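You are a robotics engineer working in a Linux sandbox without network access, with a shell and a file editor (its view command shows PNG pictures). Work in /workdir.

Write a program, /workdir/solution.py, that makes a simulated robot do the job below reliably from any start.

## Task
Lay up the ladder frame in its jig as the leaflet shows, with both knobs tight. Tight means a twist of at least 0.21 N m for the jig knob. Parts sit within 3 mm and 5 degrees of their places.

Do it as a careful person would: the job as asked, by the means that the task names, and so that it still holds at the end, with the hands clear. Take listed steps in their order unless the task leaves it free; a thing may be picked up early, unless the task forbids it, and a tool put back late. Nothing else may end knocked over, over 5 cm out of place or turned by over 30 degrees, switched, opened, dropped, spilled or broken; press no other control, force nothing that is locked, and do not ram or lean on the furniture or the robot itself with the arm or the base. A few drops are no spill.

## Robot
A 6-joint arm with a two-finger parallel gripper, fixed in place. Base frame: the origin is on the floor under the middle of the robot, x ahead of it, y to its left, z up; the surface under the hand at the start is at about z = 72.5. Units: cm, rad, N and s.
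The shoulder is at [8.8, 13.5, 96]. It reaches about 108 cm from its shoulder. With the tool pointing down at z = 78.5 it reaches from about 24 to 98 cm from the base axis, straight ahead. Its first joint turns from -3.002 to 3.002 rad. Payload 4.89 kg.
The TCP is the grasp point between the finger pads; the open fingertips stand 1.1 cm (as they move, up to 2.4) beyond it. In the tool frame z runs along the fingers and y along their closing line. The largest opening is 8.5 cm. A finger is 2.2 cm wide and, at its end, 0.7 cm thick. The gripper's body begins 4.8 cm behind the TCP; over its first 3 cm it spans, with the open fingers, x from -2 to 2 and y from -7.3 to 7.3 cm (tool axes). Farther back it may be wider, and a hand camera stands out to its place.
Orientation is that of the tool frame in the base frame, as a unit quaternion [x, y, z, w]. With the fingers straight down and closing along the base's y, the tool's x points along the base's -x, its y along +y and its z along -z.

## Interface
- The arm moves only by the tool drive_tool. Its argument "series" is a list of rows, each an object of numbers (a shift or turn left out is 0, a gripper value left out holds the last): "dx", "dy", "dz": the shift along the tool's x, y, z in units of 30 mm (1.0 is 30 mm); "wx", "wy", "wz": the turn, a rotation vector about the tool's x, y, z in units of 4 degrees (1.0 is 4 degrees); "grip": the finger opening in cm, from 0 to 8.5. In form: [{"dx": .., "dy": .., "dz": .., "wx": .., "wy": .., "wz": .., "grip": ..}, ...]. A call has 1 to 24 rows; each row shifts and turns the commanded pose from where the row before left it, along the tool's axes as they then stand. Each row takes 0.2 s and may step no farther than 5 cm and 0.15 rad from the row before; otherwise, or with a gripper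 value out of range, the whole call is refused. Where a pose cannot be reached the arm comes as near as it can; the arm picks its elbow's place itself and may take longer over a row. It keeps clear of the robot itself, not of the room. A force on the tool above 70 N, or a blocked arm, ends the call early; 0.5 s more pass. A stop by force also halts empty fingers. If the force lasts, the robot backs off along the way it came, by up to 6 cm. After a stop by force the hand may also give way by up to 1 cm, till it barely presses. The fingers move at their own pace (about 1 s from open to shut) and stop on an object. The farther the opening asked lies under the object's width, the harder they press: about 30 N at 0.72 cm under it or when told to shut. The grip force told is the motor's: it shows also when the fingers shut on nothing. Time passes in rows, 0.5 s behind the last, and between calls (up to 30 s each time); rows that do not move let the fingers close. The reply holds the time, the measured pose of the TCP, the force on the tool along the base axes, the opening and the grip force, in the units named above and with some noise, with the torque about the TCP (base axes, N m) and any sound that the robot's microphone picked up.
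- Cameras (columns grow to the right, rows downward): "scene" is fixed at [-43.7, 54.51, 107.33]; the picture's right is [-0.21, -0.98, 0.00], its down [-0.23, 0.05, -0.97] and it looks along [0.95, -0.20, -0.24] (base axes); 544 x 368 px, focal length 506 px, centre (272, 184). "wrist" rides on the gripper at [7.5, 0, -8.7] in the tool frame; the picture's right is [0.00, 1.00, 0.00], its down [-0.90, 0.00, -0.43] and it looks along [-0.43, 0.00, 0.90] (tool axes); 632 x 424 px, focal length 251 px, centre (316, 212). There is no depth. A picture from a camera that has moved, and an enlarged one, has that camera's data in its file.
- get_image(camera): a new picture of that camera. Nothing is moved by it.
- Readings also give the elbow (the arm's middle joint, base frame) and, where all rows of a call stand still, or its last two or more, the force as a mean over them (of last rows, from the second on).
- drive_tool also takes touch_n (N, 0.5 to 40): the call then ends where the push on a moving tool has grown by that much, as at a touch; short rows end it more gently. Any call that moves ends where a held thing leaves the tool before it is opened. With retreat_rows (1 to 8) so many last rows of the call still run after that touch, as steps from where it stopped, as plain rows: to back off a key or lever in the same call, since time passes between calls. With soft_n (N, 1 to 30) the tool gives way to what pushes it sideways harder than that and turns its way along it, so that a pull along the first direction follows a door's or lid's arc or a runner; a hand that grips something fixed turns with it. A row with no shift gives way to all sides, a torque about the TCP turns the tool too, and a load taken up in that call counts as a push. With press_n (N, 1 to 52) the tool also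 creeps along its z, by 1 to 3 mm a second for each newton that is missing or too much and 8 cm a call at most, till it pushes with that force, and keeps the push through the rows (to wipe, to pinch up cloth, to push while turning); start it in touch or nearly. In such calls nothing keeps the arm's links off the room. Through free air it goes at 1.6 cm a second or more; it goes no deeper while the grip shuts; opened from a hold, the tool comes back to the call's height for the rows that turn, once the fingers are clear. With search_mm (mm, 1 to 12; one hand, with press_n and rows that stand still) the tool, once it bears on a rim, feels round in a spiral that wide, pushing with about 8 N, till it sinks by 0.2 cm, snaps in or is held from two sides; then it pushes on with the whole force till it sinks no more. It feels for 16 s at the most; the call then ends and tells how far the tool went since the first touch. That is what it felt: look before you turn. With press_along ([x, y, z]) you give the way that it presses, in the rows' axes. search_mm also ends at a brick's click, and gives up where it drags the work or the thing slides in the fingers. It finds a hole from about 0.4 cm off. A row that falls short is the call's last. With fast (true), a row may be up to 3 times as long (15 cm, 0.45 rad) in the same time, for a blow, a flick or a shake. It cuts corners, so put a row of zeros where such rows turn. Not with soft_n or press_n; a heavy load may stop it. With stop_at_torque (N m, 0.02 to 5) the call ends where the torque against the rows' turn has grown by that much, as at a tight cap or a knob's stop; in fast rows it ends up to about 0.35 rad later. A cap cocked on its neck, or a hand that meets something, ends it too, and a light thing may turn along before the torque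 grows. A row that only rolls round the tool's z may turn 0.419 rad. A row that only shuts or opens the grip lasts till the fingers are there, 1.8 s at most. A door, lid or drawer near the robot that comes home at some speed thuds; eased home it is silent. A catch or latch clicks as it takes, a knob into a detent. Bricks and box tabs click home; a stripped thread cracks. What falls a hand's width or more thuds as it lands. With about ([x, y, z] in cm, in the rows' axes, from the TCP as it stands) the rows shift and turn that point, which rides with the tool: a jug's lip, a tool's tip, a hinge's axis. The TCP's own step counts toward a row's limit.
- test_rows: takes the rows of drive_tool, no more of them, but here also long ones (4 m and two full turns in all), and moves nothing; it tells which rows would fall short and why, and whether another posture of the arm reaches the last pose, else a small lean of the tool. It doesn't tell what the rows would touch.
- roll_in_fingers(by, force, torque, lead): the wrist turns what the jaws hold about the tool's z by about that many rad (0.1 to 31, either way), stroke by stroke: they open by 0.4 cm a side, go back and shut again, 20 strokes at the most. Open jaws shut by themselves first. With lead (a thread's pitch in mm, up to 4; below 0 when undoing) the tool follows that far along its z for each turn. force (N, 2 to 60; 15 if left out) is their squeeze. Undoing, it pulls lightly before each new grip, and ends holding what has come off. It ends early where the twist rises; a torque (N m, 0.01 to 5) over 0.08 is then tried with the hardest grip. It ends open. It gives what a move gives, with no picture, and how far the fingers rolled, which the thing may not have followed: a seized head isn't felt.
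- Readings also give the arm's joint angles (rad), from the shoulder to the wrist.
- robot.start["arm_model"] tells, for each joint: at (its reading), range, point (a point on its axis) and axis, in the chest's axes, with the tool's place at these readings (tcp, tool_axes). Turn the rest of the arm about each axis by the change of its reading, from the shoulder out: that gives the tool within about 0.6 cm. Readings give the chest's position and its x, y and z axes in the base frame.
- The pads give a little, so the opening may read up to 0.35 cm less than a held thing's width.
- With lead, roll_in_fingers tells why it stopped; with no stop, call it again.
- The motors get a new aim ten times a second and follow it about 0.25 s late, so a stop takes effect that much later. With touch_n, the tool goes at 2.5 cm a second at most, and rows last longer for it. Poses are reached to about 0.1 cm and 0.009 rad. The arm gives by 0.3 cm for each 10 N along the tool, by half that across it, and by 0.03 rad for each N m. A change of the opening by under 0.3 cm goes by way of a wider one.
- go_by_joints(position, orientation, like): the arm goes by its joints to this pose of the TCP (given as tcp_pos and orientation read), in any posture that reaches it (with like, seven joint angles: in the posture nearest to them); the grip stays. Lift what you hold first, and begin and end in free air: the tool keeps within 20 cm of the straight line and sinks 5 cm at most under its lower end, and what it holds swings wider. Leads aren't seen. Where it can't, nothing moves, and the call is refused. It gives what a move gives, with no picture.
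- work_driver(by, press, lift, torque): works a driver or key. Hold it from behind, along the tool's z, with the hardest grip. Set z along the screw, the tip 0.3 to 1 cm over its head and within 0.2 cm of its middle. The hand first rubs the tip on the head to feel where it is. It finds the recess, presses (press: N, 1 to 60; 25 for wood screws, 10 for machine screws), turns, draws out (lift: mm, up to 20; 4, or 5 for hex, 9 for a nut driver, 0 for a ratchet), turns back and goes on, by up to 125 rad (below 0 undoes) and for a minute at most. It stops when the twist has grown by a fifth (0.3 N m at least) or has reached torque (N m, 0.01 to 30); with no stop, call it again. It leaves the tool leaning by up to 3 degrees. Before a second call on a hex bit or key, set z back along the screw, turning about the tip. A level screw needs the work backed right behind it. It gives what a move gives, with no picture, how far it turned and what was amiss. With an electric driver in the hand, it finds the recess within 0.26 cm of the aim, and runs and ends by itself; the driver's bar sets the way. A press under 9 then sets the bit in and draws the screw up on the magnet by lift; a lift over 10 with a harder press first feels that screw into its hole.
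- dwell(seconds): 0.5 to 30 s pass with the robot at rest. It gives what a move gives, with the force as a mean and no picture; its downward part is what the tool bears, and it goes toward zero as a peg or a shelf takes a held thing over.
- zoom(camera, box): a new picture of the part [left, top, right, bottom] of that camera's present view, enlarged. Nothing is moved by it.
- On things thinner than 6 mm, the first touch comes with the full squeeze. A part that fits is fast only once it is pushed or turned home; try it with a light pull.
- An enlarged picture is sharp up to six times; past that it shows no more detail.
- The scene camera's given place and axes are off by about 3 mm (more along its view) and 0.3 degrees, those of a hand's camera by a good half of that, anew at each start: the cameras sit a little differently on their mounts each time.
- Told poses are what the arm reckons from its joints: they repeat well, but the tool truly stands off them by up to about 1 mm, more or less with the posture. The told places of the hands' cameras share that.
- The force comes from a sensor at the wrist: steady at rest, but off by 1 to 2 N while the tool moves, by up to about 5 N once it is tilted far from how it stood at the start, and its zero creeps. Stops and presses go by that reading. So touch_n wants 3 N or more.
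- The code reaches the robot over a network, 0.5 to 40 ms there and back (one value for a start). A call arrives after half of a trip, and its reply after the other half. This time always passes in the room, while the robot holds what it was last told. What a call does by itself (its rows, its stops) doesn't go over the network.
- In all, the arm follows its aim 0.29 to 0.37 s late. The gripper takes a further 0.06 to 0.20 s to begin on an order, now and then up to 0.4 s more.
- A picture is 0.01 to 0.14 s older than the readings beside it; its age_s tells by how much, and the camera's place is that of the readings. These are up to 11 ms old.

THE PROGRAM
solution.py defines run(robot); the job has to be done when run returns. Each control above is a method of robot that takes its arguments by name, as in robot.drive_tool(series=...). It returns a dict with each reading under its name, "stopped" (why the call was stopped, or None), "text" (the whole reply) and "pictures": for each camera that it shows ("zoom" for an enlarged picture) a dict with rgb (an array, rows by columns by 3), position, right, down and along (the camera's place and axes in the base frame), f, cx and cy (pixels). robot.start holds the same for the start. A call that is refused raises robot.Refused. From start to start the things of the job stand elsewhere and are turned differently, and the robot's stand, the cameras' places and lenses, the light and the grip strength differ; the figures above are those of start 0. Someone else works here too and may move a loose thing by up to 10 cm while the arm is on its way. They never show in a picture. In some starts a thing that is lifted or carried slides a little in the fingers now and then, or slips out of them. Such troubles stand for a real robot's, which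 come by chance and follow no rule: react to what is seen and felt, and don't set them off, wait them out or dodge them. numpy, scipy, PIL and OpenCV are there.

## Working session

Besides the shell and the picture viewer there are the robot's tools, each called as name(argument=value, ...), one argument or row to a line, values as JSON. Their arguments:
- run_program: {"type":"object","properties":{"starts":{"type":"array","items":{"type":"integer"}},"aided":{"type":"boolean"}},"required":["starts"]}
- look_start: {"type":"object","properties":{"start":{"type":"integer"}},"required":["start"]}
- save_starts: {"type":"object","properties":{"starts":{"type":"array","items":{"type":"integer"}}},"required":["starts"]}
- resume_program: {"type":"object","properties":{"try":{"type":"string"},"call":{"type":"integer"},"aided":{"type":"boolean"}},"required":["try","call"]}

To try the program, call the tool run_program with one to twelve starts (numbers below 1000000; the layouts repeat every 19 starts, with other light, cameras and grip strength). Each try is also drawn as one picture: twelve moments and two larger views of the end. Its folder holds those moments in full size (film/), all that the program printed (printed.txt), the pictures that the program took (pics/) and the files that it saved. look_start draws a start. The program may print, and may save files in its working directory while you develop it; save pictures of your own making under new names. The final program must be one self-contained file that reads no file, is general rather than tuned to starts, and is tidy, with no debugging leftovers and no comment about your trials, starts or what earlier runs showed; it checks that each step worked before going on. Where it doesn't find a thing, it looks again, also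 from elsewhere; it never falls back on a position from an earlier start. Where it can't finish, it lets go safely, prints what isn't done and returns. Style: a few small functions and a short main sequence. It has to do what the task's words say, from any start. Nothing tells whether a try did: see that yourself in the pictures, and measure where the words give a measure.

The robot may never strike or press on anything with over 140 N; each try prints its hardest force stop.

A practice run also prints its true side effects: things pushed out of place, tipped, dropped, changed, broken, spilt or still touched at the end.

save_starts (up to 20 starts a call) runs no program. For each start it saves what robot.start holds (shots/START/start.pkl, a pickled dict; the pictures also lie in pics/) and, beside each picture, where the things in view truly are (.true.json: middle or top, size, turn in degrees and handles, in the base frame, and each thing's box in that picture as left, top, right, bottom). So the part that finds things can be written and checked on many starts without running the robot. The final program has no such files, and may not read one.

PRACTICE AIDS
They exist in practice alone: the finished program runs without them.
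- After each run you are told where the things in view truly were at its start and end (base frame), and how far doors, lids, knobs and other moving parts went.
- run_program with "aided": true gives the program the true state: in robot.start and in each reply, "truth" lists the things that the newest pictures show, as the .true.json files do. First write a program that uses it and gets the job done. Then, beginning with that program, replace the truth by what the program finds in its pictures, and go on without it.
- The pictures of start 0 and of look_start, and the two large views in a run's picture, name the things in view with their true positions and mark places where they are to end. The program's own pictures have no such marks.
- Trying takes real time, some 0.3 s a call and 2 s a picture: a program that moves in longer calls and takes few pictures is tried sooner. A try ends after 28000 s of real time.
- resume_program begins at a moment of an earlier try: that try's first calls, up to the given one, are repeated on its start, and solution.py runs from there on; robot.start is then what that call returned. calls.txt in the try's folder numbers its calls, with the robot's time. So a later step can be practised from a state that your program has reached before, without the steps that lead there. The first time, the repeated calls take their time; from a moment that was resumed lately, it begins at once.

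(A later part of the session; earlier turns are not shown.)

run_program(
  starts=[0,4,6,8,9,10],
)

```text
start 0: the program ran to its end; ended at 1075 s after 549 calls; force stops 0; side effects: none; picture: runs/015_start0/film.png
truly, at the start (base frame, cm): jig pin middle [83.7, -10.1, 75.2], turned 90.0 degrees; flanged bush middle [91.9, 19.8, 74.3], turned 36.0 degrees; jig pin middle [40.9, 17.7, 76.4], turned -141.0 degrees; flanged bush middle [79.8, 27.0, 74.3], turned 153.0 degrees; jig pin middle [83.1, -1.6, 75.2], turned -2.0 degrees; flanged bush middle [58.8, 0.9, 73.4], turned 59.0 degrees; jig pin middle [51.2, 8.3, 76.4], turned -49.0 degrees; flanged bush middle [101.5, 11.1, 74.3], turned 18.0 degrees; side rail middle [36.8, 41.7, 73.7], turned 45.0 degrees; slotted end tube middle [19.2, 47.2, 73.7], turned 15.0 degrees; lifting lug middle [77.0, 10.2, 76.2], turned -41.0 degrees; bridge clamp middle [35.5, 23.4, 73.1], turned -47.0 degrees; side rail middle [33.6, 48.1, 73.7], turned 51.0 degrees; slotted end tube middle [29.2, 65.9, 73.7], turned -171.0 degrees; lifting lug middle [79.9, 13.6, 76.2], turned -41.0 degrees; bridge clamp middle [51.6, 8.6, 73.1], turned -63.0 degrees
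truly, at the end (base frame, cm): jig pin middle [69.5, 25.4, 77.0], turned 122.0 degrees; flanged bush middle [49.9, 41.7, 78.1], turned -9.0 degrees; jig pin middle [56.0, 11.8, 77.0], turned -154.0 degrees; flanged bush middle [39.5, 31.5, 78.1], turned 95.0 degrees; jig pin middle [53.6, 41.2, 77.0], turned 42.0 degrees; flanged bush middle [70.1, 21.5, 78.1], turned -128.0 degrees; jig pin middle [40.1, 27.7, 77.0], turned -35.0 degrees; flanged bush middle [59.6, 11.3, 78.1], turned 23.0 degrees; side rail middle [49.6, 21.4, 77.3], turned -45.0 degrees; slotted end tube middle [44.4, 36.9, 77.3], turned 45.0 degrees; lifting lug middle [65.3, 16.3, 79.3], turned 45.0 degrees; bridge clamp middle [49.7, 31.7, 79.2], turned 45.0 degrees; side rail middle [60.0, 31.6, 77.3], turned -45.0 degrees; slotted end tube middle [65.3, 16.2, 77.3], turned -135.0 degrees; lifting lug middle [44.4, 37.0, 79.3], turned 45.0 degrees; bridge clamp middle [60.1, 21.3, 79.2], turned 45.0 degrees
lamp 0.89 0.46 [ 0.02 -0.03 -0.13 -0.02 -0.    3.14]
 660 seen knob 0.91 [-0.01 -0.01  0.01  0.    0.    0.01] grasp 0.06 [ 46.07 -11.81  -0.66  -0.82   3.03   0.01]
 667 grip 3.08 29.6 [-0.04  0.02 -0.03  0.   -0.    0.01] [-0.2, -0.8, -0.1] [0.11, -0.05, 0.0]
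 674 in hand [0.8] [-0.03 -0.03  0.15  0.   -0.01  0.  ] 3.08 [-0.5, -0.2, 0.0] [0.02, -0.08, -0.01]
 674 host 0.79 [ 0.02 -0.01  0.01]
 675 in hand [0.79] [ 0.03  0.01 -0.06  0.   -0.04  0.  ] 3.08 [-0.6, -0.1, 0.5] [0.02, -0.1, -0.01]
 675 host 0.78 [0.05 0.01 0.02]
 678 down [ 0.01 -0.01  0.04] [-0.7, 0.4, 0.8] [0.0, -0.1, 0.01]
   rolled [49.69 31.76 83.32] 4.71 None [0.02, -0.07, 0.01]  | fingers rolled: 18.151 | strokes: 7
   rolled [49.57 31.78 83.01] 4.71 None [0.05, -0.06, -0.02]  | fingers rolled: 15.708 | strokes: 6
   rolled [49.66 31.75 82.97] 4.71 the twist at the wrist rose to the torque asked for [0.04, -0.02, 0.0]  | fingers rolled: 4.398 | strokes: 4 | stopped: the twist at the wrist rose to the torque asked for
 853 PLACED knob 0.84 0.75 [-0.   -0.08  0.21  0.01 -0.    0.52]
 859 seen knob 0.89 [-0.03  0.01  0.    0.   -0.    0.01] grasp 0.2 [44.12 15.3  -0.64 -1.14  2.78  0.09]
 866 grip 3.12 29.8 [ 0.03  0.   -0.03 -0.   -0.   -0.  ] [-0.7, -1.2, -0.5] [0.19, -0.1, 0.03]
 871 in hand [0.87] [-0.09 -0.02  0.18 -0.   -0.02  0.  ] 3.12 [-0.5, -0.7, -0.8] [0.08, -0.06, 0.03]
 874 parked [ 40.   -13.99  -3.27   0.     0.    -0.01] [-0.03 -0.01 -0.12] [-0.2, -0.1, 0.4]
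 881 seen knob 0.9 [-0.1  -0.1   0.01 -0.    0.    0.02] grasp 0.06 [ 40.   -14.    -0.66  -0.8    3.04   0.  ]
 888 grip 3.19 29.7 [ 0.01 -0.01 -0.07  0.   -0.01  0.  ] [-0.5, -1.2, 1.1] [0.16, -0.05, 0.0]
 894 in hand [0.78] [ 0.04 -0.04  0.11 -0.   -0.03  0.  ] 3.19 [-1.1, -0.9, -0.4] [0.13, -0.15, -0.02]
 894 host 0.76 [ 0.02  0.01 -0.  ]
 895 in hand [0.79] [-0.    0.04  0.03  0.    0.    0.  ] 3.19 [-0.5, -0.8, 0.2] [0.1, -0.08, -0.01]
 895 host 0.74 [-0.01  0.04 -0.01]
 898 down [ 0.03  0.   -0.  ] [-0.9, 0.3, 1.4] [-0.04, -0.12, -0.01]
   rolled [60.12 21.28 83.29] 4.71 None [0.04, -0.18, -0.01]  | fingers rolled: 18.5 | strokes: 7
   rolled [60.07 21.24 83.15] 4.71 None [0.03, -0.09, -0.02]  | fingers rolled: 15.708 | strokes: 6
   rolled [60.1  21.26 83.16] 4.71 the twist at the wrist rose to the torque asked for [-0.02, -0.01, 0.0]  | fingers rolled: 3.962 | strokes: 4 | stopped: the twist at the wrist rose to the torque asked for
1073 PLACED knob 0.87 0.58 [-0.01 -0.07  0.16  0.    0.    0.52]
1075 ALL DONE

start 4: the program ran to its end; ended at 1271 s after 628 calls; force stops 0; side effects: none; picture: runs/015_start4/film.png
truly, at the start (base frame, cm): jig pin middle [73.8, 4.1, 75.2], turned 21.0 degrees; flanged bush middle [41.6, 35.2, 74.3], turned 172.0 degrees; jig pin middle [84.0, 36.3, 75.2], turned -47.0 degrees; flanged bush middle [70.6, 27.2, 74.3], turned 51.0 degrees; jig pin middle [78.3, 35.3, 75.2], turned -11.0 degrees; flanged bush middle [73.9, -2.3, 74.3], turned 112.0 degrees; jig pin middle [58.0, 12.5, 73.5], turned 43.0 degrees; flanged bush middle [52.6, 12.2, 74.3], turned -51.0 degrees; side rail middle [37.9, 57.6, 73.7], turned 40.0 degrees; slotted end tube middle [20.3, 62.7, 73.7], turned -172.0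 degrees; lifting lug middle [78.1, 24.4, 76.2], turned -45.0 degrees; bridge clamp middle [33.2, 34.1, 73.1], turned -46.0 degrees; side rail middle [30.3, 59.2, 73.7], turned 45.0 degrees; slotted end tube middle [35.6, 80.8, 73.7], turned -128.0 degrees; lifting lug middle [81.3, 27.6, 76.2], turned -45.0 degrees; bridge clamp middle [50.3, 21.8, 73.1], turned -49.0 degrees
truly, at the end (base frame, cm): jig pin middle [53.7, 55.4, 77.0], turned 79.0 degrees; flanged bush middle [69.9, 35.7, 78.1], turned 170.0 degrees; jig pin middle [40.1, 41.8, 77.0], turned -26.0 degrees; flanged bush middle [59.8, 25.5, 78.1], turned 110.0 degrees; jig pin middle [56.0, 26.0, 77.0], turned 4.0 degrees; flanged bush middle [39.5, 45.5, 78.1], turned 67.0 degrees; jig pin middle [69.5, 39.5, 77.0], turned -171.0 degrees; flanged bush middle [49.8, 56.0, 78.1], turned -114.0 degrees; side rail middle [59.9, 45.8, 77.3], turned -45.0 degrees; slotted end tube middle [65.3, 30.2, 77.3], turned -135.0 degrees; lifting lug middle [44.4, 51.1, 79.3], turned 45.0 degrees; bridge clamp middle [49.6, 45.9, 79.2], turned 45.0 degrees; side rail middle [49.7, 35.5, 77.3], turned -45.0 degrees; slotted end tube middle [44.4, 51.1, 77.3], turned -135.0 degrees; lifting lug middle [65.3, 30.2, 79.3], turned 44.0 degrees; bridge clamp middle [60.0, 35.4, 79.2], turned 45.0 degrees
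, -1.7] [0.01, -0.05, 0.01]
 861 host 0.82 [-0.01  0.02 -0.04]
 863 in hand [0.87] [ 0.02 -0.03  0.   -0.   -0.    0.  ] 2.51 [0.4, 0.7, -1.5] [-0.09, 0.02, -0.01]
 863 host 0.78 [-0.03 -0.02  0.02]
 867 down [ 0.01 -0.02  0.01] [0.2, 0.7, 0.0] [-0.1, -0.03, -0.01]
 872 PLACED clamp 0.9 0.35 [-0.02 -0.   -0.1  -0.01  0.    3.13]
 877 seen knob 0.88 [ 0.02 -0.01  0.01  0.    0.   -0.02] grasp 0.05 [47.8   5.82 -0.63  1.18 -2.91 -0.  ]
 883 grip 3.08 24.4 [-0.02  0.06  0.01 -0.   -0.    0.  ] [-0.4, 0.4, -0.1] [-0.08, -0.06, 0.0]
 890 in hand [0.79] [ 0.01 -0.03  0.02 -0.   -0.01  0.  ] 3.08 [-0.1, 0.5, 0.1] [-0.07, -0.03, 0.0]
 890 host 0.79 [0.   0.01 0.02]
 892 in hand [0.75] [ 0.09  0.02 -0.03  0.   -0.02  0.  ] 3.08 [-0.5, 0.5, 0.0] [-0.07, -0.08, -0.01]
 892 host 0.78 [ 0.01 -0.    0.  ]
 894 down [-0.04 -0.02  0.09] [-0.3, 0.0, 0.6] [0.07, -0.1, 0.0]
   rolled [49.65 45.9  83.29] 4.71 None [0.11, -0.03, -0.01]  | fingers rolled: 18.326 | strokes: 7
   rolled [49.64 45.92 83.01] 4.71 None [-0.08, -0.03, -0.01]  | fingers rolled: 15.708 | strokes: 6
   rolled [49.64 45.9  83.  ] 4.71 the twist at the wrist rose to the torque asked for [0.03, -0.03, -0.02]  | fingers rolled: 3.979 | strokes: 4 | stopped: the twist at the wrist rose to the torque asked for
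1068 PLACED knob 0.85 1.07 [ 0.   -0.13  0.3   0.01  0.    0.53]
1071 PLACED knob 0.88 0.82 [-0.01 -0.1   0.22  0.01  0.01  0.53]
1076 PLACED knob 0.9 0.34 [-0.02 -0.04  0.09 -0.    0.01  0.53]
1080 seen knob 0.91 [ 0.03 -0.01  0.01 -0.    0.   -0.01] grasp 0.06 [ 25.17 -20.83  -0.59  -1.18   2.91   0.  ]
1087 grip 3.08 23.9 [-0.01  0.01 -0.08  0.   -0.    0.  ] [-0.5, 0.0, -0.1] [0.02, -0.09, -0.01]
1093 in hand [0.81] [ 0.07  0.03  0.07  0.01 -0.03  0.  ] 3.08 [0.1, 0.4, -0.7] [-0.06, 0.0, -0.02]
1093 host 0.75 [ 0.    0.02 -0.01]
1094 in hand [0.79] [ 0.01 -0.01  0.03  0.    0.    0.  ] 3.08 [-0.3, 0.5, 0.5] [-0.07, -0.07, 0.0]
1094 host 0.77 [-0.03  0.03 -0.02]
1097 down [-0.   -0.02  0.07] [0.5, 0.9, 0.5] [-0.09, 0.03, -0.01]
   rolled [60.11 35.42 83.16] 4.71 None [-0.08, -0.09, 0.0]  | fingers rolled: 18.326 | strokes: 7
   rolled [60.12 35.47 82.91] 4.71 None [-0.05, 0.0, 0.0]  | fingers rolled: 15.708 | strokes: 6
   rolled [60.07 35.4  82.87] 4.71 the twist at the wrist rose to the torque asked for [0.02, 0.08, 0.0]  | fingers rolled: 3.979 | strokes: 4 | stopped: the twist at the wrist rose to the torque asked for
1269 PLACED knob 0.87 0.62 [-0.01 -0.09  0.17 -0.02  0.01  0.26]
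1271 ALL DONE

start 6: the program ran to its end; ended at 204 s after 155 calls; force stops 0; side effects: none; picture: runs/015_start6/film.png
truly, at the start (base frame, cm): jig pin middle [71.7, 3.5, 75.2], turned 146.0 degrees; flanged bush middle [42.4, 27.5, 74.3], turned -146.0 degrees; jig pin middle [51.1, 12.8, 75.2], turned -70.0 degrees; flanged bush middle [77.7, 41.1, 74.3], turned 133.0 degrees; jig pin middle [74.3, 33.9, 75.2], turned 48.0 degrees; flanged bush middle [29.0, 30.0, 74.3], turned -50.0 degrees; jig pin middle [38.3, 19.2, 75.2], turned 70.0 degrees; flanged bush middle [77.7, 0.9, 74.3], turned 141.0 degrees; side rail middle [28.0, 53.9, 73.7], turned 46.0 degrees; slotted end tube middle [5.5, 67.8, 73.7], turned 92.0 degrees; lifting lug middle [71.1, 24.4, 76.2], turned -45.0 degrees; bridge clamp middle [30.8, 37.1, 73.1], turned -33.0 degrees; side rail middle [28.9, 65.5, 73.7], turned 51.0 degrees; slotted end tube middle [22.5, 78.0, 73.7], turned 94.0 degrees; lifting lug middle [74.2, 27.6, 76.2], turned -45.0 degrees; bridge clamp middle [43.3, 20.6, 73.1], turned -45.0 degrees
truly, at the end (base frame, cm): jig pin middle [46.6, 55.3, 77.0], turned -157.0 degrees; flanged bush middle [42.4, 27.5, 74.3], turned -146.0 degrees; jig pin middle [33.1, 41.8, 77.0], turned -27.0 degrees; flanged bush middle [77.7, 41.1, 74.3], turned 133.0 degrees; jig pin middle [38.2, 43.2, 77.1], turned 20.0 degrees; flanged bush middle [29.0, 30.0, 74.3], turned -50.0 degrees; jig pin middle [48.9, 26.0, 77.0], turned 67.0 degrees; flanged bush middle [77.7, 0.9, 74.3], turned 141.0 degrees; side rail middle [28.0, 53.9, 73.7], turned 46.0 degrees; slotted end tube middle [5.5, 67.8, 73.7], turned 92.0 degrees; lifting lug middle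 [71.1, 24.4, 76.2], turned -45.0 degrees; bridge clamp middle [30.8, 37.1, 73.1], turned -33.0 degrees; side rail middle [28.9, 65.5, 73.7], turned 51.0 degrees; slotted end tube middle [22.5, 78.0, 73.7], turned 94.0 degrees; lifting lug middle [74.2, 27.6, 76.2], turned -45.0 degrees; bridge clamp middle [43.3, 20.6, 73.1], turned -45.0 degrees
0.    0.   -0.  ] [0.3, 0.2, 1.0] [-0.06, 0.01, 0.01]
 101 in hand [0.75] [ 0.02  0.03 -0.    0.01 -0.01  0.  ] 2.0 [0.5, -0.2, -0.5] [0.02, 0.03, 0.01]
 101 host 0.83 [0.04 0.03 0.05]
 102 in hand [0.71] [ 0.01  0.01 -0.02 -0.    0.    0.  ] 2.0 [0.4, 0.2, -0.7] [-0.02, 0.05, 0.01]
 102 host 0.81 [0.01 0.03 0.02]
 106 down [0.01 0.   0.05] [0.0, -0.3, 0.4] [0.01, 0.02, 0.02]
 111 PLACED pin 0.88 0.24 [ 0.02  0.05  0.05  0.   -0.    0.78]
 117 seen pin 0.74 [-0.01  0.01  0.01  0.    0.01  0.01] grasp 0.02 [43.19 -9.29  2.06 -0.86  3.01 -0.02]
 124 grip 2.0 38.9 [-0.02  0.   -0.06 -0.    0.   -0.  ] [0.0, -0.2, 0.5] [-0.03, -0.01, 0.02]
 131 in hand [0.66] [-0.04  0.04  0.02  0.01 -0.01  0.  ] 2.0 [0.2, -0.1, -0.3] [0.01, 0.0, 0.01]
 131 host 0.83 [ 0.    0.   -0.01]
 132 in hand [0.69] [-0.05  0.01 -0.    0.    0.    0.  ] 2.0 [0.6, -0.1, -0.2] [0.02, 0.07, 0.01]
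 132 host 0.78 [0.02 0.04 0.03]
 136 down [0.06 0.07 0.02] [0.0, 0.2, 1.1] [0.0, -0.02, 0.02]
 141 PLACED pin 0.67 0.19 [ 0.02  0.04  0.04 -0.   -0.    1.04]
 146 seen pin 0.8 [0.04 0.02 0.01 0.01 0.   0.01] grasp 0.02 [  8.5  -21.75   2.06   1.62  -2.69   0.03]
 152 grip 1.96 38.7 [ 0.03 -0.02 -0.01  0.   -0.   -0.  ] [0.1, -0.1, 0.7] [0.04, -0.01, 0.0]
 156 in hand [0.73] [-0.05  0.02 -0.03 -0.01 -0.02 -0.  ] 1.96 [0.7, -0.1, 0.0] [0.01, 0.08, 0.01]
 156 host 0.85 [ 0.06 -0.01  0.03]
 157 in hand [0.73] [ 0.01  0.03 -0.01 -0.    0.   -0.  ] 1.96 [-0.2, 0.1, -0.2] [-0.02, -0.04, 0.01]
 157 host 0.84 [0.05 0.02 0.03]
 160 down [-0.   -0.01  0.05] [0.7, 0.5, 1.4] [0.02, -0.01, 0.01]
 166 PLACED pin 0.86 0.31 [0.02 0.03 0.08 0.   0.   0.  ]
 166 TROUBLE 4.48 [49.07 26.   89.4 ] 
Trying again: no pin can be gripped.
  wanted ['pin'] found [('pin', np.float64(0.49), array([ 11.34, -16.02,  -3.13,  -1.21,   1.21,   1.21]))]
 175 TROUBLE 8.48 [56.86 32.45 96.34] , 1.0]]
Trying again: no pin can be gripped.
  wanted ['pin'] found [('pin', np.float64(0.49), array([ 11.15, -16.04,  -3.1 ,  -1.21,   1.21,   1.21]))]
 185 TROUBLE 8.48 [56.78 32.5  96.34] , 1.0]]
Trying again: no pin can be gripped.
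  wanted ['pin'] found [('pin', np.float64(0.49), array([ 11.22, -16.04,  -3.11,  -1.21,   1.21,   1.2 ]))]
 194 TROUBLE 8.48 [56.83 32.4  96.34] , 1.0]]
Trying again: no pin can be gripped.
  wanted ['pin'] found [('pin', np.float64(0.51), array([ 11.25, -16.03,  -3.08,  -1.22,   1.21,   1.21]))]
 204 TROUBLE 8.48 [56.82 32.38 96.4 ] , 1.0]]
Trying again: no pin can be gripped.
NOT DONE a pin could not be seated

start 8: the program ran to its end; ended at 577 s after 286 calls; force stops 0; side effects: jig pin3 is still touched; picture: runs/015_start8/film.png
truly, at the start (base frame, cm): jig pin middle [43.2, 31.4, 75.2], turned 86.0 degrees; flanged bush middle [88.1, 19.7, 74.3], turned 166.0 degrees; jig pin middle [58.2, 12.5, 75.2], turned -36.0 degrees; flanged bush middle [71.3, 49.7, 74.4], turned 147.0 degrees; jig pin middle [51.1, 24.6, 76.4], turned -162.0 degrees; flanged bush middle [94.5, 13.6, 74.3], turned 45.0 degrees; jig pin middle [74.2, 31.5, 73.5], turned 118.0 degrees; flanged bush middle [86.4, 39.6, 74.3], turned 92.0 degrees; side rail middle [40.1, 60.1, 73.7], turned 42.0 degrees; slotted end tube middle [20.1, 71.2, 73.7], turned 6.0 degrees; lifting lug middle [81.7, 27.9, 76.2], turned -45.0 degrees; bridge clamp middle [37.2, 38.7, 73.1], turned 113.0 degrees; side rail middle [33.6, 64.7, 73.7], turned 45.0 degrees; slotted end tube middle [39.6, 83.8, 73.7], turned 89.0 degrees; lifting lug middle [84.9, 31.1, 76.2], turned -45.0 degrees; bridge clamp middle [53.3, 21.0, 73.1], turned -48.0 degrees
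truly, at the end (base frame, cm): flanged bush middle [88.1, 19.7, 74.3], turned 166.0 degrees; jig pin middle [59.5, 29.5, 77.0], turned -21.0 degrees; flanged bush middle [71.3, 49.7, 74.4], turned 147.0 degrees; flanged bush middle [94.5, 13.6, 74.3], turned 45.0 degrees; jig pin middle [72.4, 42.8, 79.3], turned 152.0 degrees; flanged bush middle [86.4, 39.6, 74.3], turned 92.0 degrees; side rail middle [40.1, 60.1, 73.7], turned 42.0 degrees; lifting lug middle [81.7, 27.9, 76.2], turned -45.0 degrees; bridge clamp middle [37.2, 38.7, 73.1], turned 113.0 degrees; side rail middle [33.6, 64.7, 73.7], turned 45.0 degrees; lifting lug middle [84.9, 31.1, 76.2], turned -45.0 degrees; bridge clamp middle [53.3, 21.0, 73.1], turned -48.0 degrees; plain middle tube middle [80.4, 2.8, 73.7], turned -114.0 degrees; jig knob middle [93.4, 25.5, 73.4], turned -4.0 degrees; jig knob middle [97.5, 40.7, 73.4], turned -93.0 degrees; pin block middle [76.7, 23.0, 74.0], turned -45.0 degrees
.8, 0.4] [-0.12, 0.31, 0.0]
 371 host 0.76 [0.01 0.02 0.01]
 374 down [-0.03 -0.04  1.51] [1.6, 0.3, 3.6] [-0.13, 0.36, 0.06]
 391 searched [ 0.18 -0.18  1.52] [1.2, 2.9, 7.9] , 1.0]]
 393 in hand [0.56 0.69] [-0.09 -0.    0.11 -0.    0.    0.  ] 1.95 [1.6, 0.6, 0.8] [-0.12, 0.36, 0.03]
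 393 host 0.75 [0.03 0.01 0.  ]
 396 down [-0.03 -0.    1.52] [2.1, 0.2, 3.6] [-0.1, 0.43, 0.11]
 413 searched [ 0.15 -0.2   1.52] [1.4, 1.5, 6.9] -0.0001, 1.0]]
 415 in hand [0.57 0.7 ] [ 0.04 -0.   -0.02 -0.    0.    0.  ] 1.95 [1.7, 0.4, 0.8] [-0.09, 0.37, 0.06]
 415 host 0.75 [0.   0.01 0.  ]
 418 down [-0.06 -0.07  1.5 ] [1.7, 0.8, 3.4] [-0.14, 0.35, 0.03]
 435 searched [ 0.12 -0.28  1.49] [2.4, 2.1, 8.0] , 1.0]]
 436 TROUBLE 1.95 [70.48 41.22 81.49] 
Trying again: the pin does not go in.
 445 in hand [0.61 0.46 0.33 0.42 0.29 0.21] [ 0.29  0.03 -0.61 -0.01 -0.02  0.01] 1.95 [1.7, 0.4, 1.1] [-0.13, 0.4, 0.07]
 449 parked [-40.   -14.    -2.54   1.4    1.07  -1.4 ] [ 0.    0.02 -0.32] [1.1, 0.2, 1.6]
 471 seen pin 0.58 [ 0.    0.02  0.22 -0.01 -0.   -0.  ] grasp 1.31 [-40.84 -17.07  -0.89  -1.99  -1.52  -0.87]
 478 grip 1.95 30.0 [ 0.07  0.02  0.05  0.    0.   -0.01] [0.5, 0.7, 2.9] [-0.19, 0.32, -0.02]
 488 in hand [0.68] [-0.58 -0.01  0.91  0.    0.03 -0.  ] 1.95 [1.1, 0.6, 0.9] [-0.12, 0.31, 0.03]
 488 host 0.78 [-0.01  0.02 -0.01]
 489 in hand [0.73] [-0.21  0.01  0.09  0.    0.03 -0.  ] 1.95 [1.0, 0.7, 1.4] [-0.16, 0.35, 0.01]
 489 host 0.77 [0.02 0.01 0.02]
 492 down [-0.06  0.03  1.51] [1.7, 0.3, 3.4] [-0.1, 0.39, 0.09]
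 510 searched [ 0.2  -0.12  1.5 ] [1.2, 2.0, 8.0] -0.0001, 1.0]]
 512 in hand [0.72] [ 0.   -0.02  0.02 -0.    0.01  0.  ] 1.95 [1.2, -0.1, 0.5] [-0.02, 0.29, 0.09]
 512 host 0.76 [ 0.01  0.01 -0.01]
 514 down [-0.   -0.03  1.5 ] [2.0, 0.5, 3.6] [-0.14, 0.45, 0.08]
 532 searched [0.1  0.23 1.51] [-2.4, 0.3, 9.0] -0.0001, 1.0]]
 534 in hand [0.71] [ 0.01 -0.02 -0.05 -0.   -0.    0.  ] 1.95 [1.3, 0.5, 0.5] [-0.1, 0.3, 0.03]
 534 host 0.75 [ 0.   -0.02  0.01]
 536 down [ 0.03 -0.05  1.53] [1.6, 0.3, 2.9] [-0.07, 0.32, 0.07]
 554 searched [0.14 0.25 1.52] [-1.6, 0.7, 8.6] -0.0001, 1.0]]
 556 in hand [0.7] [ 0.07  0.   -0.03 -0.    0.    0.  ] 1.95 [0.6, 0.9, 0.7] [-0.15, 0.26, -0.04]
 556 host 0.76 [ 0.01 -0.01  0.  ]
 558 down [0.07 0.02 1.51] [2.0, 0.2, 2.7] [-0.08, 0.4, 0.11]
 575 searched [0.11 0.3  1.48] [-1.6, 1.5, 8.4] -0.0001, 1.0]]
 576 TROUBLE 1.95 [70.86 41.88 81.4 ] 
Trying again: the pin does not go in.
NOT DONE a pin could not be seated

start 9: the program ran to its end; ended at 1288 s after 647 calls; force stops 0; side effects: none; picture: runs/015_start9/film.png
truly, at the start (base frame, cm): jig pin middle [54.5, 11.4, 75.2], turned 76.0 degrees; flanged bush middle [54.0, 21.9, 73.4], turned -171.0 degrees; jig pin middle [50.3, 14.8, 75.2], turned -66.0 degrees; flanged bush middle [79.3, 0.4, 74.3], turned -14.0 degrees; jig pin middle [62.5, 19.7, 75.2], turned -159.0 degrees; flanged bush middle [62.5, 5.3, 74.3], turned -66.0 degrees; jig pin middle [67.2, 0.6, 75.2], turned -112.0 degrees; flanged bush middle [77.7, 40.9, 74.3], turned -124.0 degrees; side rail middle [59.7, 60.5, 73.7], turned -45.0 degrees; slotted end tube middle [12.3, 61.5, 73.7], turned -1.0 degrees; lifting lug middle [78.1, 24.4, 76.2], turned -45.0 degrees; bridge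 clamp middle [23.7, 46.9, 73.1], turned -51.0 degrees; side rail middle [34.7, 66.1, 73.7], turned 41.0 degrees; slotted end tube middle [40.2, 82.6, 73.7], turned -127.0 degrees; lifting lug middle [81.3, 27.6, 76.2], turned -45.0 degrees; bridge clamp middle [50.3, 20.6, 73.1], turned -45.0 degrees
truly, at the end (base frame, cm): jig pin middle [40.1, 41.8, 77.0], turned 104.0 degrees; flanged bush middle [70.1, 35.8, 78.1], turned -113.0 degrees; jig pin middle [56.0, 25.9, 77.0], turned -51.0 degrees; flanged bush middle [49.9, 55.8, 78.1], turned 32.0 degrees; jig pin middle [69.5, 39.5, 77.0], turned -101.0 degrees; flanged bush middle [59.7, 25.4, 78.1], turned -65.0 degrees; jig pin middle [53.7, 55.3, 77.0], turned -55.0 degrees; flanged bush middle [39.6, 45.6, 78.1], turned 158.0 degrees; side rail middle [49.6, 35.5, 77.3], turned -45.0 degrees; slotted end tube middle [65.1, 30.2, 77.3], turned 45.0 degrees; lifting lug middle [65.1, 30.2, 79.3], turned 44.0 degrees; bridge clamp middle [60.0, 35.4, 79.2], turned -135.0 degrees; side rail middle [60.0, 45.8, 77.3], turned -45.0 degrees; slotted end tube middle [44.4, 51.2, 77.3], turned -135.0 degrees; lifting lug middle [44.4, 51.1, 79.3], turned 44.0 degrees; bridge clamp middle [49.5, 45.8, 79.2], turned 45.0 degrees
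 0.0, -1.0] [-0.04, -0.06, 0.02]
 874 host 0.8 [0.01 0.01 0.03]
 876 in hand [0.9] [-0.03 -0.02  0.02 -0.   -0.   -0.  ] 2.52 [-0.4, -0.4, -1.0] [0.0, -0.05, 0.03]
 876 host 0.76 [0.02 0.   0.01]
 880 down [-0.01 -0.01 -0.03] [-0.2, -0.4, 0.5] [-0.01, -0.01, 0.03]
 885 PLACED clamp 0.89 0.28 [-0.04  0.   -0.07  0.   -0.01  0.  ]
 890 seen knob 0.87 [ 0.   -0.    0.01  0.    0.    0.01] grasp 0.06 [40.99  9.05 -0.6  -1.17  2.91  0.  ]
 897 grip 3.2 20.5 [ 0.05  0.02  0.07 -0.    0.01 -0.  ] [-0.2, -0.1, 0.7] [-0.04, -0.04, 0.04]
 903 in hand [0.8] [-0.03  0.01 -0.04  0.   -0.03  0.  ] 3.2 [-0.1, -0.2, 0.1] [-0.02, 0.01, 0.02]
 903 host 0.79 [ 0.03  0.01 -0.  ]
 905 in hand [0.81] [-0.07 -0.05  0.03 -0.01  0.04  0.  ] 3.2 [-0.4, -0.1, 0.0] [-0.04, -0.04, 0.03]
 905 host 0.78 [ 0.02 -0.04 -0.02]
 908 down [-0.02  0.03  0.02] [0.0, -0.3, 0.9] [0.05, -0.03, 0.02]
   rolled [49.59 45.89 83.14] 4.8 None [-0.04, -0.09, 0.03]  | fingers rolled: 18.326 | strokes: 7
   rolled [49.58 45.93 82.95] 4.8 None [-0.12, -0.03, 0.03]  | fingers rolled: 15.708 | strokes: 6
   rolled [49.61 45.93 82.93] 4.76 the twist at the wrist rose to the torque asked for [-0.05, 0.0, 0.03]  | fingers rolled: 3.944 | strokes: 4 | stopped: the twist at the wrist rose to the torque asked for
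1082 PLACED knob 0.87 0.78 [-0.01 -0.06  0.23  0.01 -0.    0.52]
1085 PLACED knob 0.9 0.64 [-0.01 -0.04  0.19  0.01 -0.    0.52]
1092 seen knob 0.88 [ 0.01 -0.    0.01  0.    0.   -0.02] grasp 0.06 [ 40.75 -10.08  -0.6    0.85  -3.02  -0.  ]
1098 grip 3.08 21.1 [-0.02 -0.04  0.01 -0.   -0.    0.  ] [-0.4, 0.4, 1.0] [-0.12, -0.06, 0.03]
1104 in hand [0.79] [-0.06  0.    0.07  0.    0.    0.  ] 3.08 [-0.3, 0.2, 0.0] [-0.08, -0.04, 0.04]
1104 host 0.73 [0.04 0.01 0.01]
1106 in hand [0.77] [ 0.09  0.    0.01  0.   -0.03 -0.  ] 3.08 [-0.4, 0.1, 0.4] [-0.07, -0.05, 0.02]
1106 host 0.74 [ 0.04  0.01 -0.  ]
1109 down [-0.   -0.   -0.02] [-0.2, 0.4, 0.9] [-0.1, -0.06, 0.04]
   rolled [60.12 35.46 83.13] 4.72 None [-0.02, -0.01, 0.04]  | fingers rolled: 18.151 | strokes: 7
   rolled [60.12 35.44 82.84] 4.72 None [-0.08, 0.06, 0.04]  | fingers rolled: 15.708 | strokes: 6
   rolled [60.09 35.43 82.83] 4.76 the twist at the wrist rose to the torque asked for [-0.1, 0.02, 0.05]  | fingers rolled: 3.944 | strokes: 4 | stopped: the twist at the wrist rose to the torque asked for
1284 PLACED knob 0.86 0.76 [ 0.02 -0.06  0.22  0.01  0.    0.53]
1286 PLACED knob 0.89 0.64 [ 0.01 -0.04  0.19  0.01 -0.    0.53]
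1288 ALL DONE

start 10: the program ran to its end; ended at 1210 s after 643 calls; force stops 0; side effects: none; picture: runs/015_start10/film.png
truly, at the start (base frame, cm): jig pin middle [47.7, 26.7, 76.4], turned -86.0 degrees; flanged bush middle [67.8, 51.4, 74.3], turned 119.0 degrees; jig pin middle [61.4, 6.6, 75.2], turned -159.0 degrees; flanged bush middle [81.1, 12.0, 74.3], turned -49.0 degrees; jig pin middle [79.3, -0.8, 75.2], turned 140.0 degrees; flanged bush middle [71.7, 46.3, 74.3], turned -67.0 degrees; jig pin middle [86.3, 30.5, 75.2], turned 46.0 degrees; flanged bush middle [77.5, 34.9, 74.3], turned 148.0 degrees; side rail middle [36.7, 55.2, 73.7], turned 47.0 degrees; slotted end tube middle [22.3, 59.0, 73.7], turned 45.0 degrees; lifting lug middle [77.2, 22.2, 76.2], turned -48.0 degrees; bridge clamp middle [47.1, 21.1, 73.1], turned -46.0 degrees; side rail middle [37.4, 66.7, 73.7], turned -134.0 degrees; slotted end tube middle [19.5, 67.3, 73.7], turned 1.0 degrees; lifting lug middle [80.6, 25.2, 76.2], turned -48.0 degrees; bridge clamp middle [52.6, 22.3, 73.1], turned -47.0 degrees
truly, at the end (base frame, cm): jig pin middle [40.1, 41.8, 77.0], turned -73.0 degrees; flanged bush middle [50.0, 55.9, 78.1], turned 44.0 degrees; jig pin middle [55.9, 26.0, 77.0], turned -142.0 degrees; flanged bush middle [39.5, 45.6, 78.1], turned 11.0 degrees; jig pin middle [69.4, 39.5, 77.0], turned 162.0 degrees; flanged bush middle [59.7, 25.4, 78.1], turned -83.0 degrees; jig pin middle [53.7, 55.3, 77.0], turned 77.0 degrees; flanged bush middle [70.0, 35.6, 78.1], turned -172.0 degrees; side rail middle [49.6, 35.4, 77.3], turned -45.0 degrees; slotted end tube middle [44.5, 51.1, 77.3], turned 45.0 degrees; lifting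 lug middle [44.5, 51.1, 79.3], turned 45.0 degrees; bridge clamp middle [49.5, 45.9, 79.2], turned 45.0 degrees; side rail middle [60.0, 45.8, 77.3], turned 135.0 degrees; slotted end tube middle [65.2, 30.3, 77.3], turned 45.0 degrees; lifting lug middle [65.2, 30.3, 79.3], turned 46.0 degrees; bridge clamp middle [60.0, 35.4, 79.2], turned -135.0 degrees
 -0.   -0.01  0.  ]
 789 seen knob 0.89 [ 0.    0.03  0.01  0.   -0.   -0.  ] grasp 0.05 [39.15  2.9  -0.6  -1.22  2.9   0.  ]
 795 grip 3.12 42.2 [ 0.03 -0.03  0.02 -0.01  0.    0.  ] [0.0, -0.7, 0.7] [0.14, 0.01, 0.03]
 802 in hand [0.8] [-0.08  0.04 -0.05  0.   -0.02  0.  ] 3.07 [-0.4, -0.9, -0.1] [0.13, -0.05, 0.01]
 802 host 0.77 [ 0.03  0.01 -0.02]
 803 in hand [0.78] [ 0.    0.01 -0.02 -0.   -0.01 -0.  ] 3.07 [0.0, -0.4, -0.1] [0.06, 0.02, 0.03]
 803 host 0.8 [ 0.05 -0.01 -0.01]
 806 down [0.03 0.02 0.  ] [0.3, -0.5, 0.5] [0.07, 0.06, 0.01]
   rolled [49.47 45.99 83.14] 4.6 None [0.12, 0.05, 0.03]  | fingers rolled: 18.326 | strokes: 7
   rolled [49.61 46.08 82.91] 4.73 None [0.04, 0.01, 0.02]  | fingers rolled: 15.708 | strokes: 6
   rolled [49.51 45.95 82.92] 4.73 the twist at the wrist rose to the torque asked for [0.08, 0.09, 0.01]  | fingers rolled: 3.962 | strokes: 4 | stopped: the twist at the wrist rose to the torque asked for
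 983 PLACED knob 0.87 0.48 [ 0.01 -0.05  0.14 -0.01  0.01  0.52]
 989 seen knob 0.89 [-0.04 -0.04 -0.    0.   -0.   -0.01] grasp 0.35 [42.25 19.89 -0.7  -1.43  2.5   0.22]
 996 grip 3.07 41.1 [-0.02  0.06  0.04  0.   -0.   -0.  ] [-0.1, -1.5, 0.1] [0.18, 0.04, 0.06]
1001 in hand [0.86] [-0.2   0.07  0.21  0.    0.01 -0.  ] 3.07 [0.2, -1.0, -0.1] [0.12, 0.08, 0.05]
1004 parked [ 40.   -10.    -3.21   0.     0.    -0.01] [-0.02  0.01 -0.16] [-0.4, -0.8, 3.0]
1011 seen knob 0.87 [-0.1 -0.2  0.  -0.   0.   0. ] grasp 0.06 [ 40.01 -10.01  -0.6    1.19  -2.91  -0.01]
1018 grip 3.2 41.8 [-0.07  0.01 -0.05 -0.   -0.01  0.  ] [-0.4, -0.2, 0.4] [0.05, -0.04, 0.02]
1024 in hand [0.8] [ 0.11  0.07  0.08  0.01 -0.04  0.  ] 3.2 [-0.6, -0.6, 0.0] [0.08, -0.06, 0.01]
1024 host 0.74 [ 0.04 -0.    0.01]
1025 in hand [0.78] [-0.04  0.    0.04  0.    0.01  0.  ] 3.2 [-0.4, -0.3, 0.2] [0.04, -0.04, 0.02]
1025 host 0.75 [ 0.04  0.02 -0.  ]
1028 down [ 0.02 -0.01  0.01] [-0.2, -0.6, 1.2] [0.09, 0.01, 0.02]
   rolled [60.02 35.55 83.1 ] 4.76 None [0.1, 0.01, 0.0]  | fingers rolled: 18.326 | strokes: 7
   rolled [60.06 35.61 82.94] 4.76 None [0.08, -0.05, 0.02]  | fingers rolled: 15.708 | strokes: 6
   rolled [60.   35.53 82.99] 4.81 the twist at the wrist rose to the torque asked for [0.09, -0.04, 0.0]  | fingers rolled: 3.962 | strokes: 4 | stopped: the twist at the wrist rose to the torque asked for
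1205 PLACED knob 0.87 0.77 [ 0.02 -0.09  0.22  0.01 -0.    0.26]
1208 PLACED knob 0.9 0.64 [ 0.01 -0.07  0.18  0.01 -0.01  0.25]
1210 ALL DONE
```

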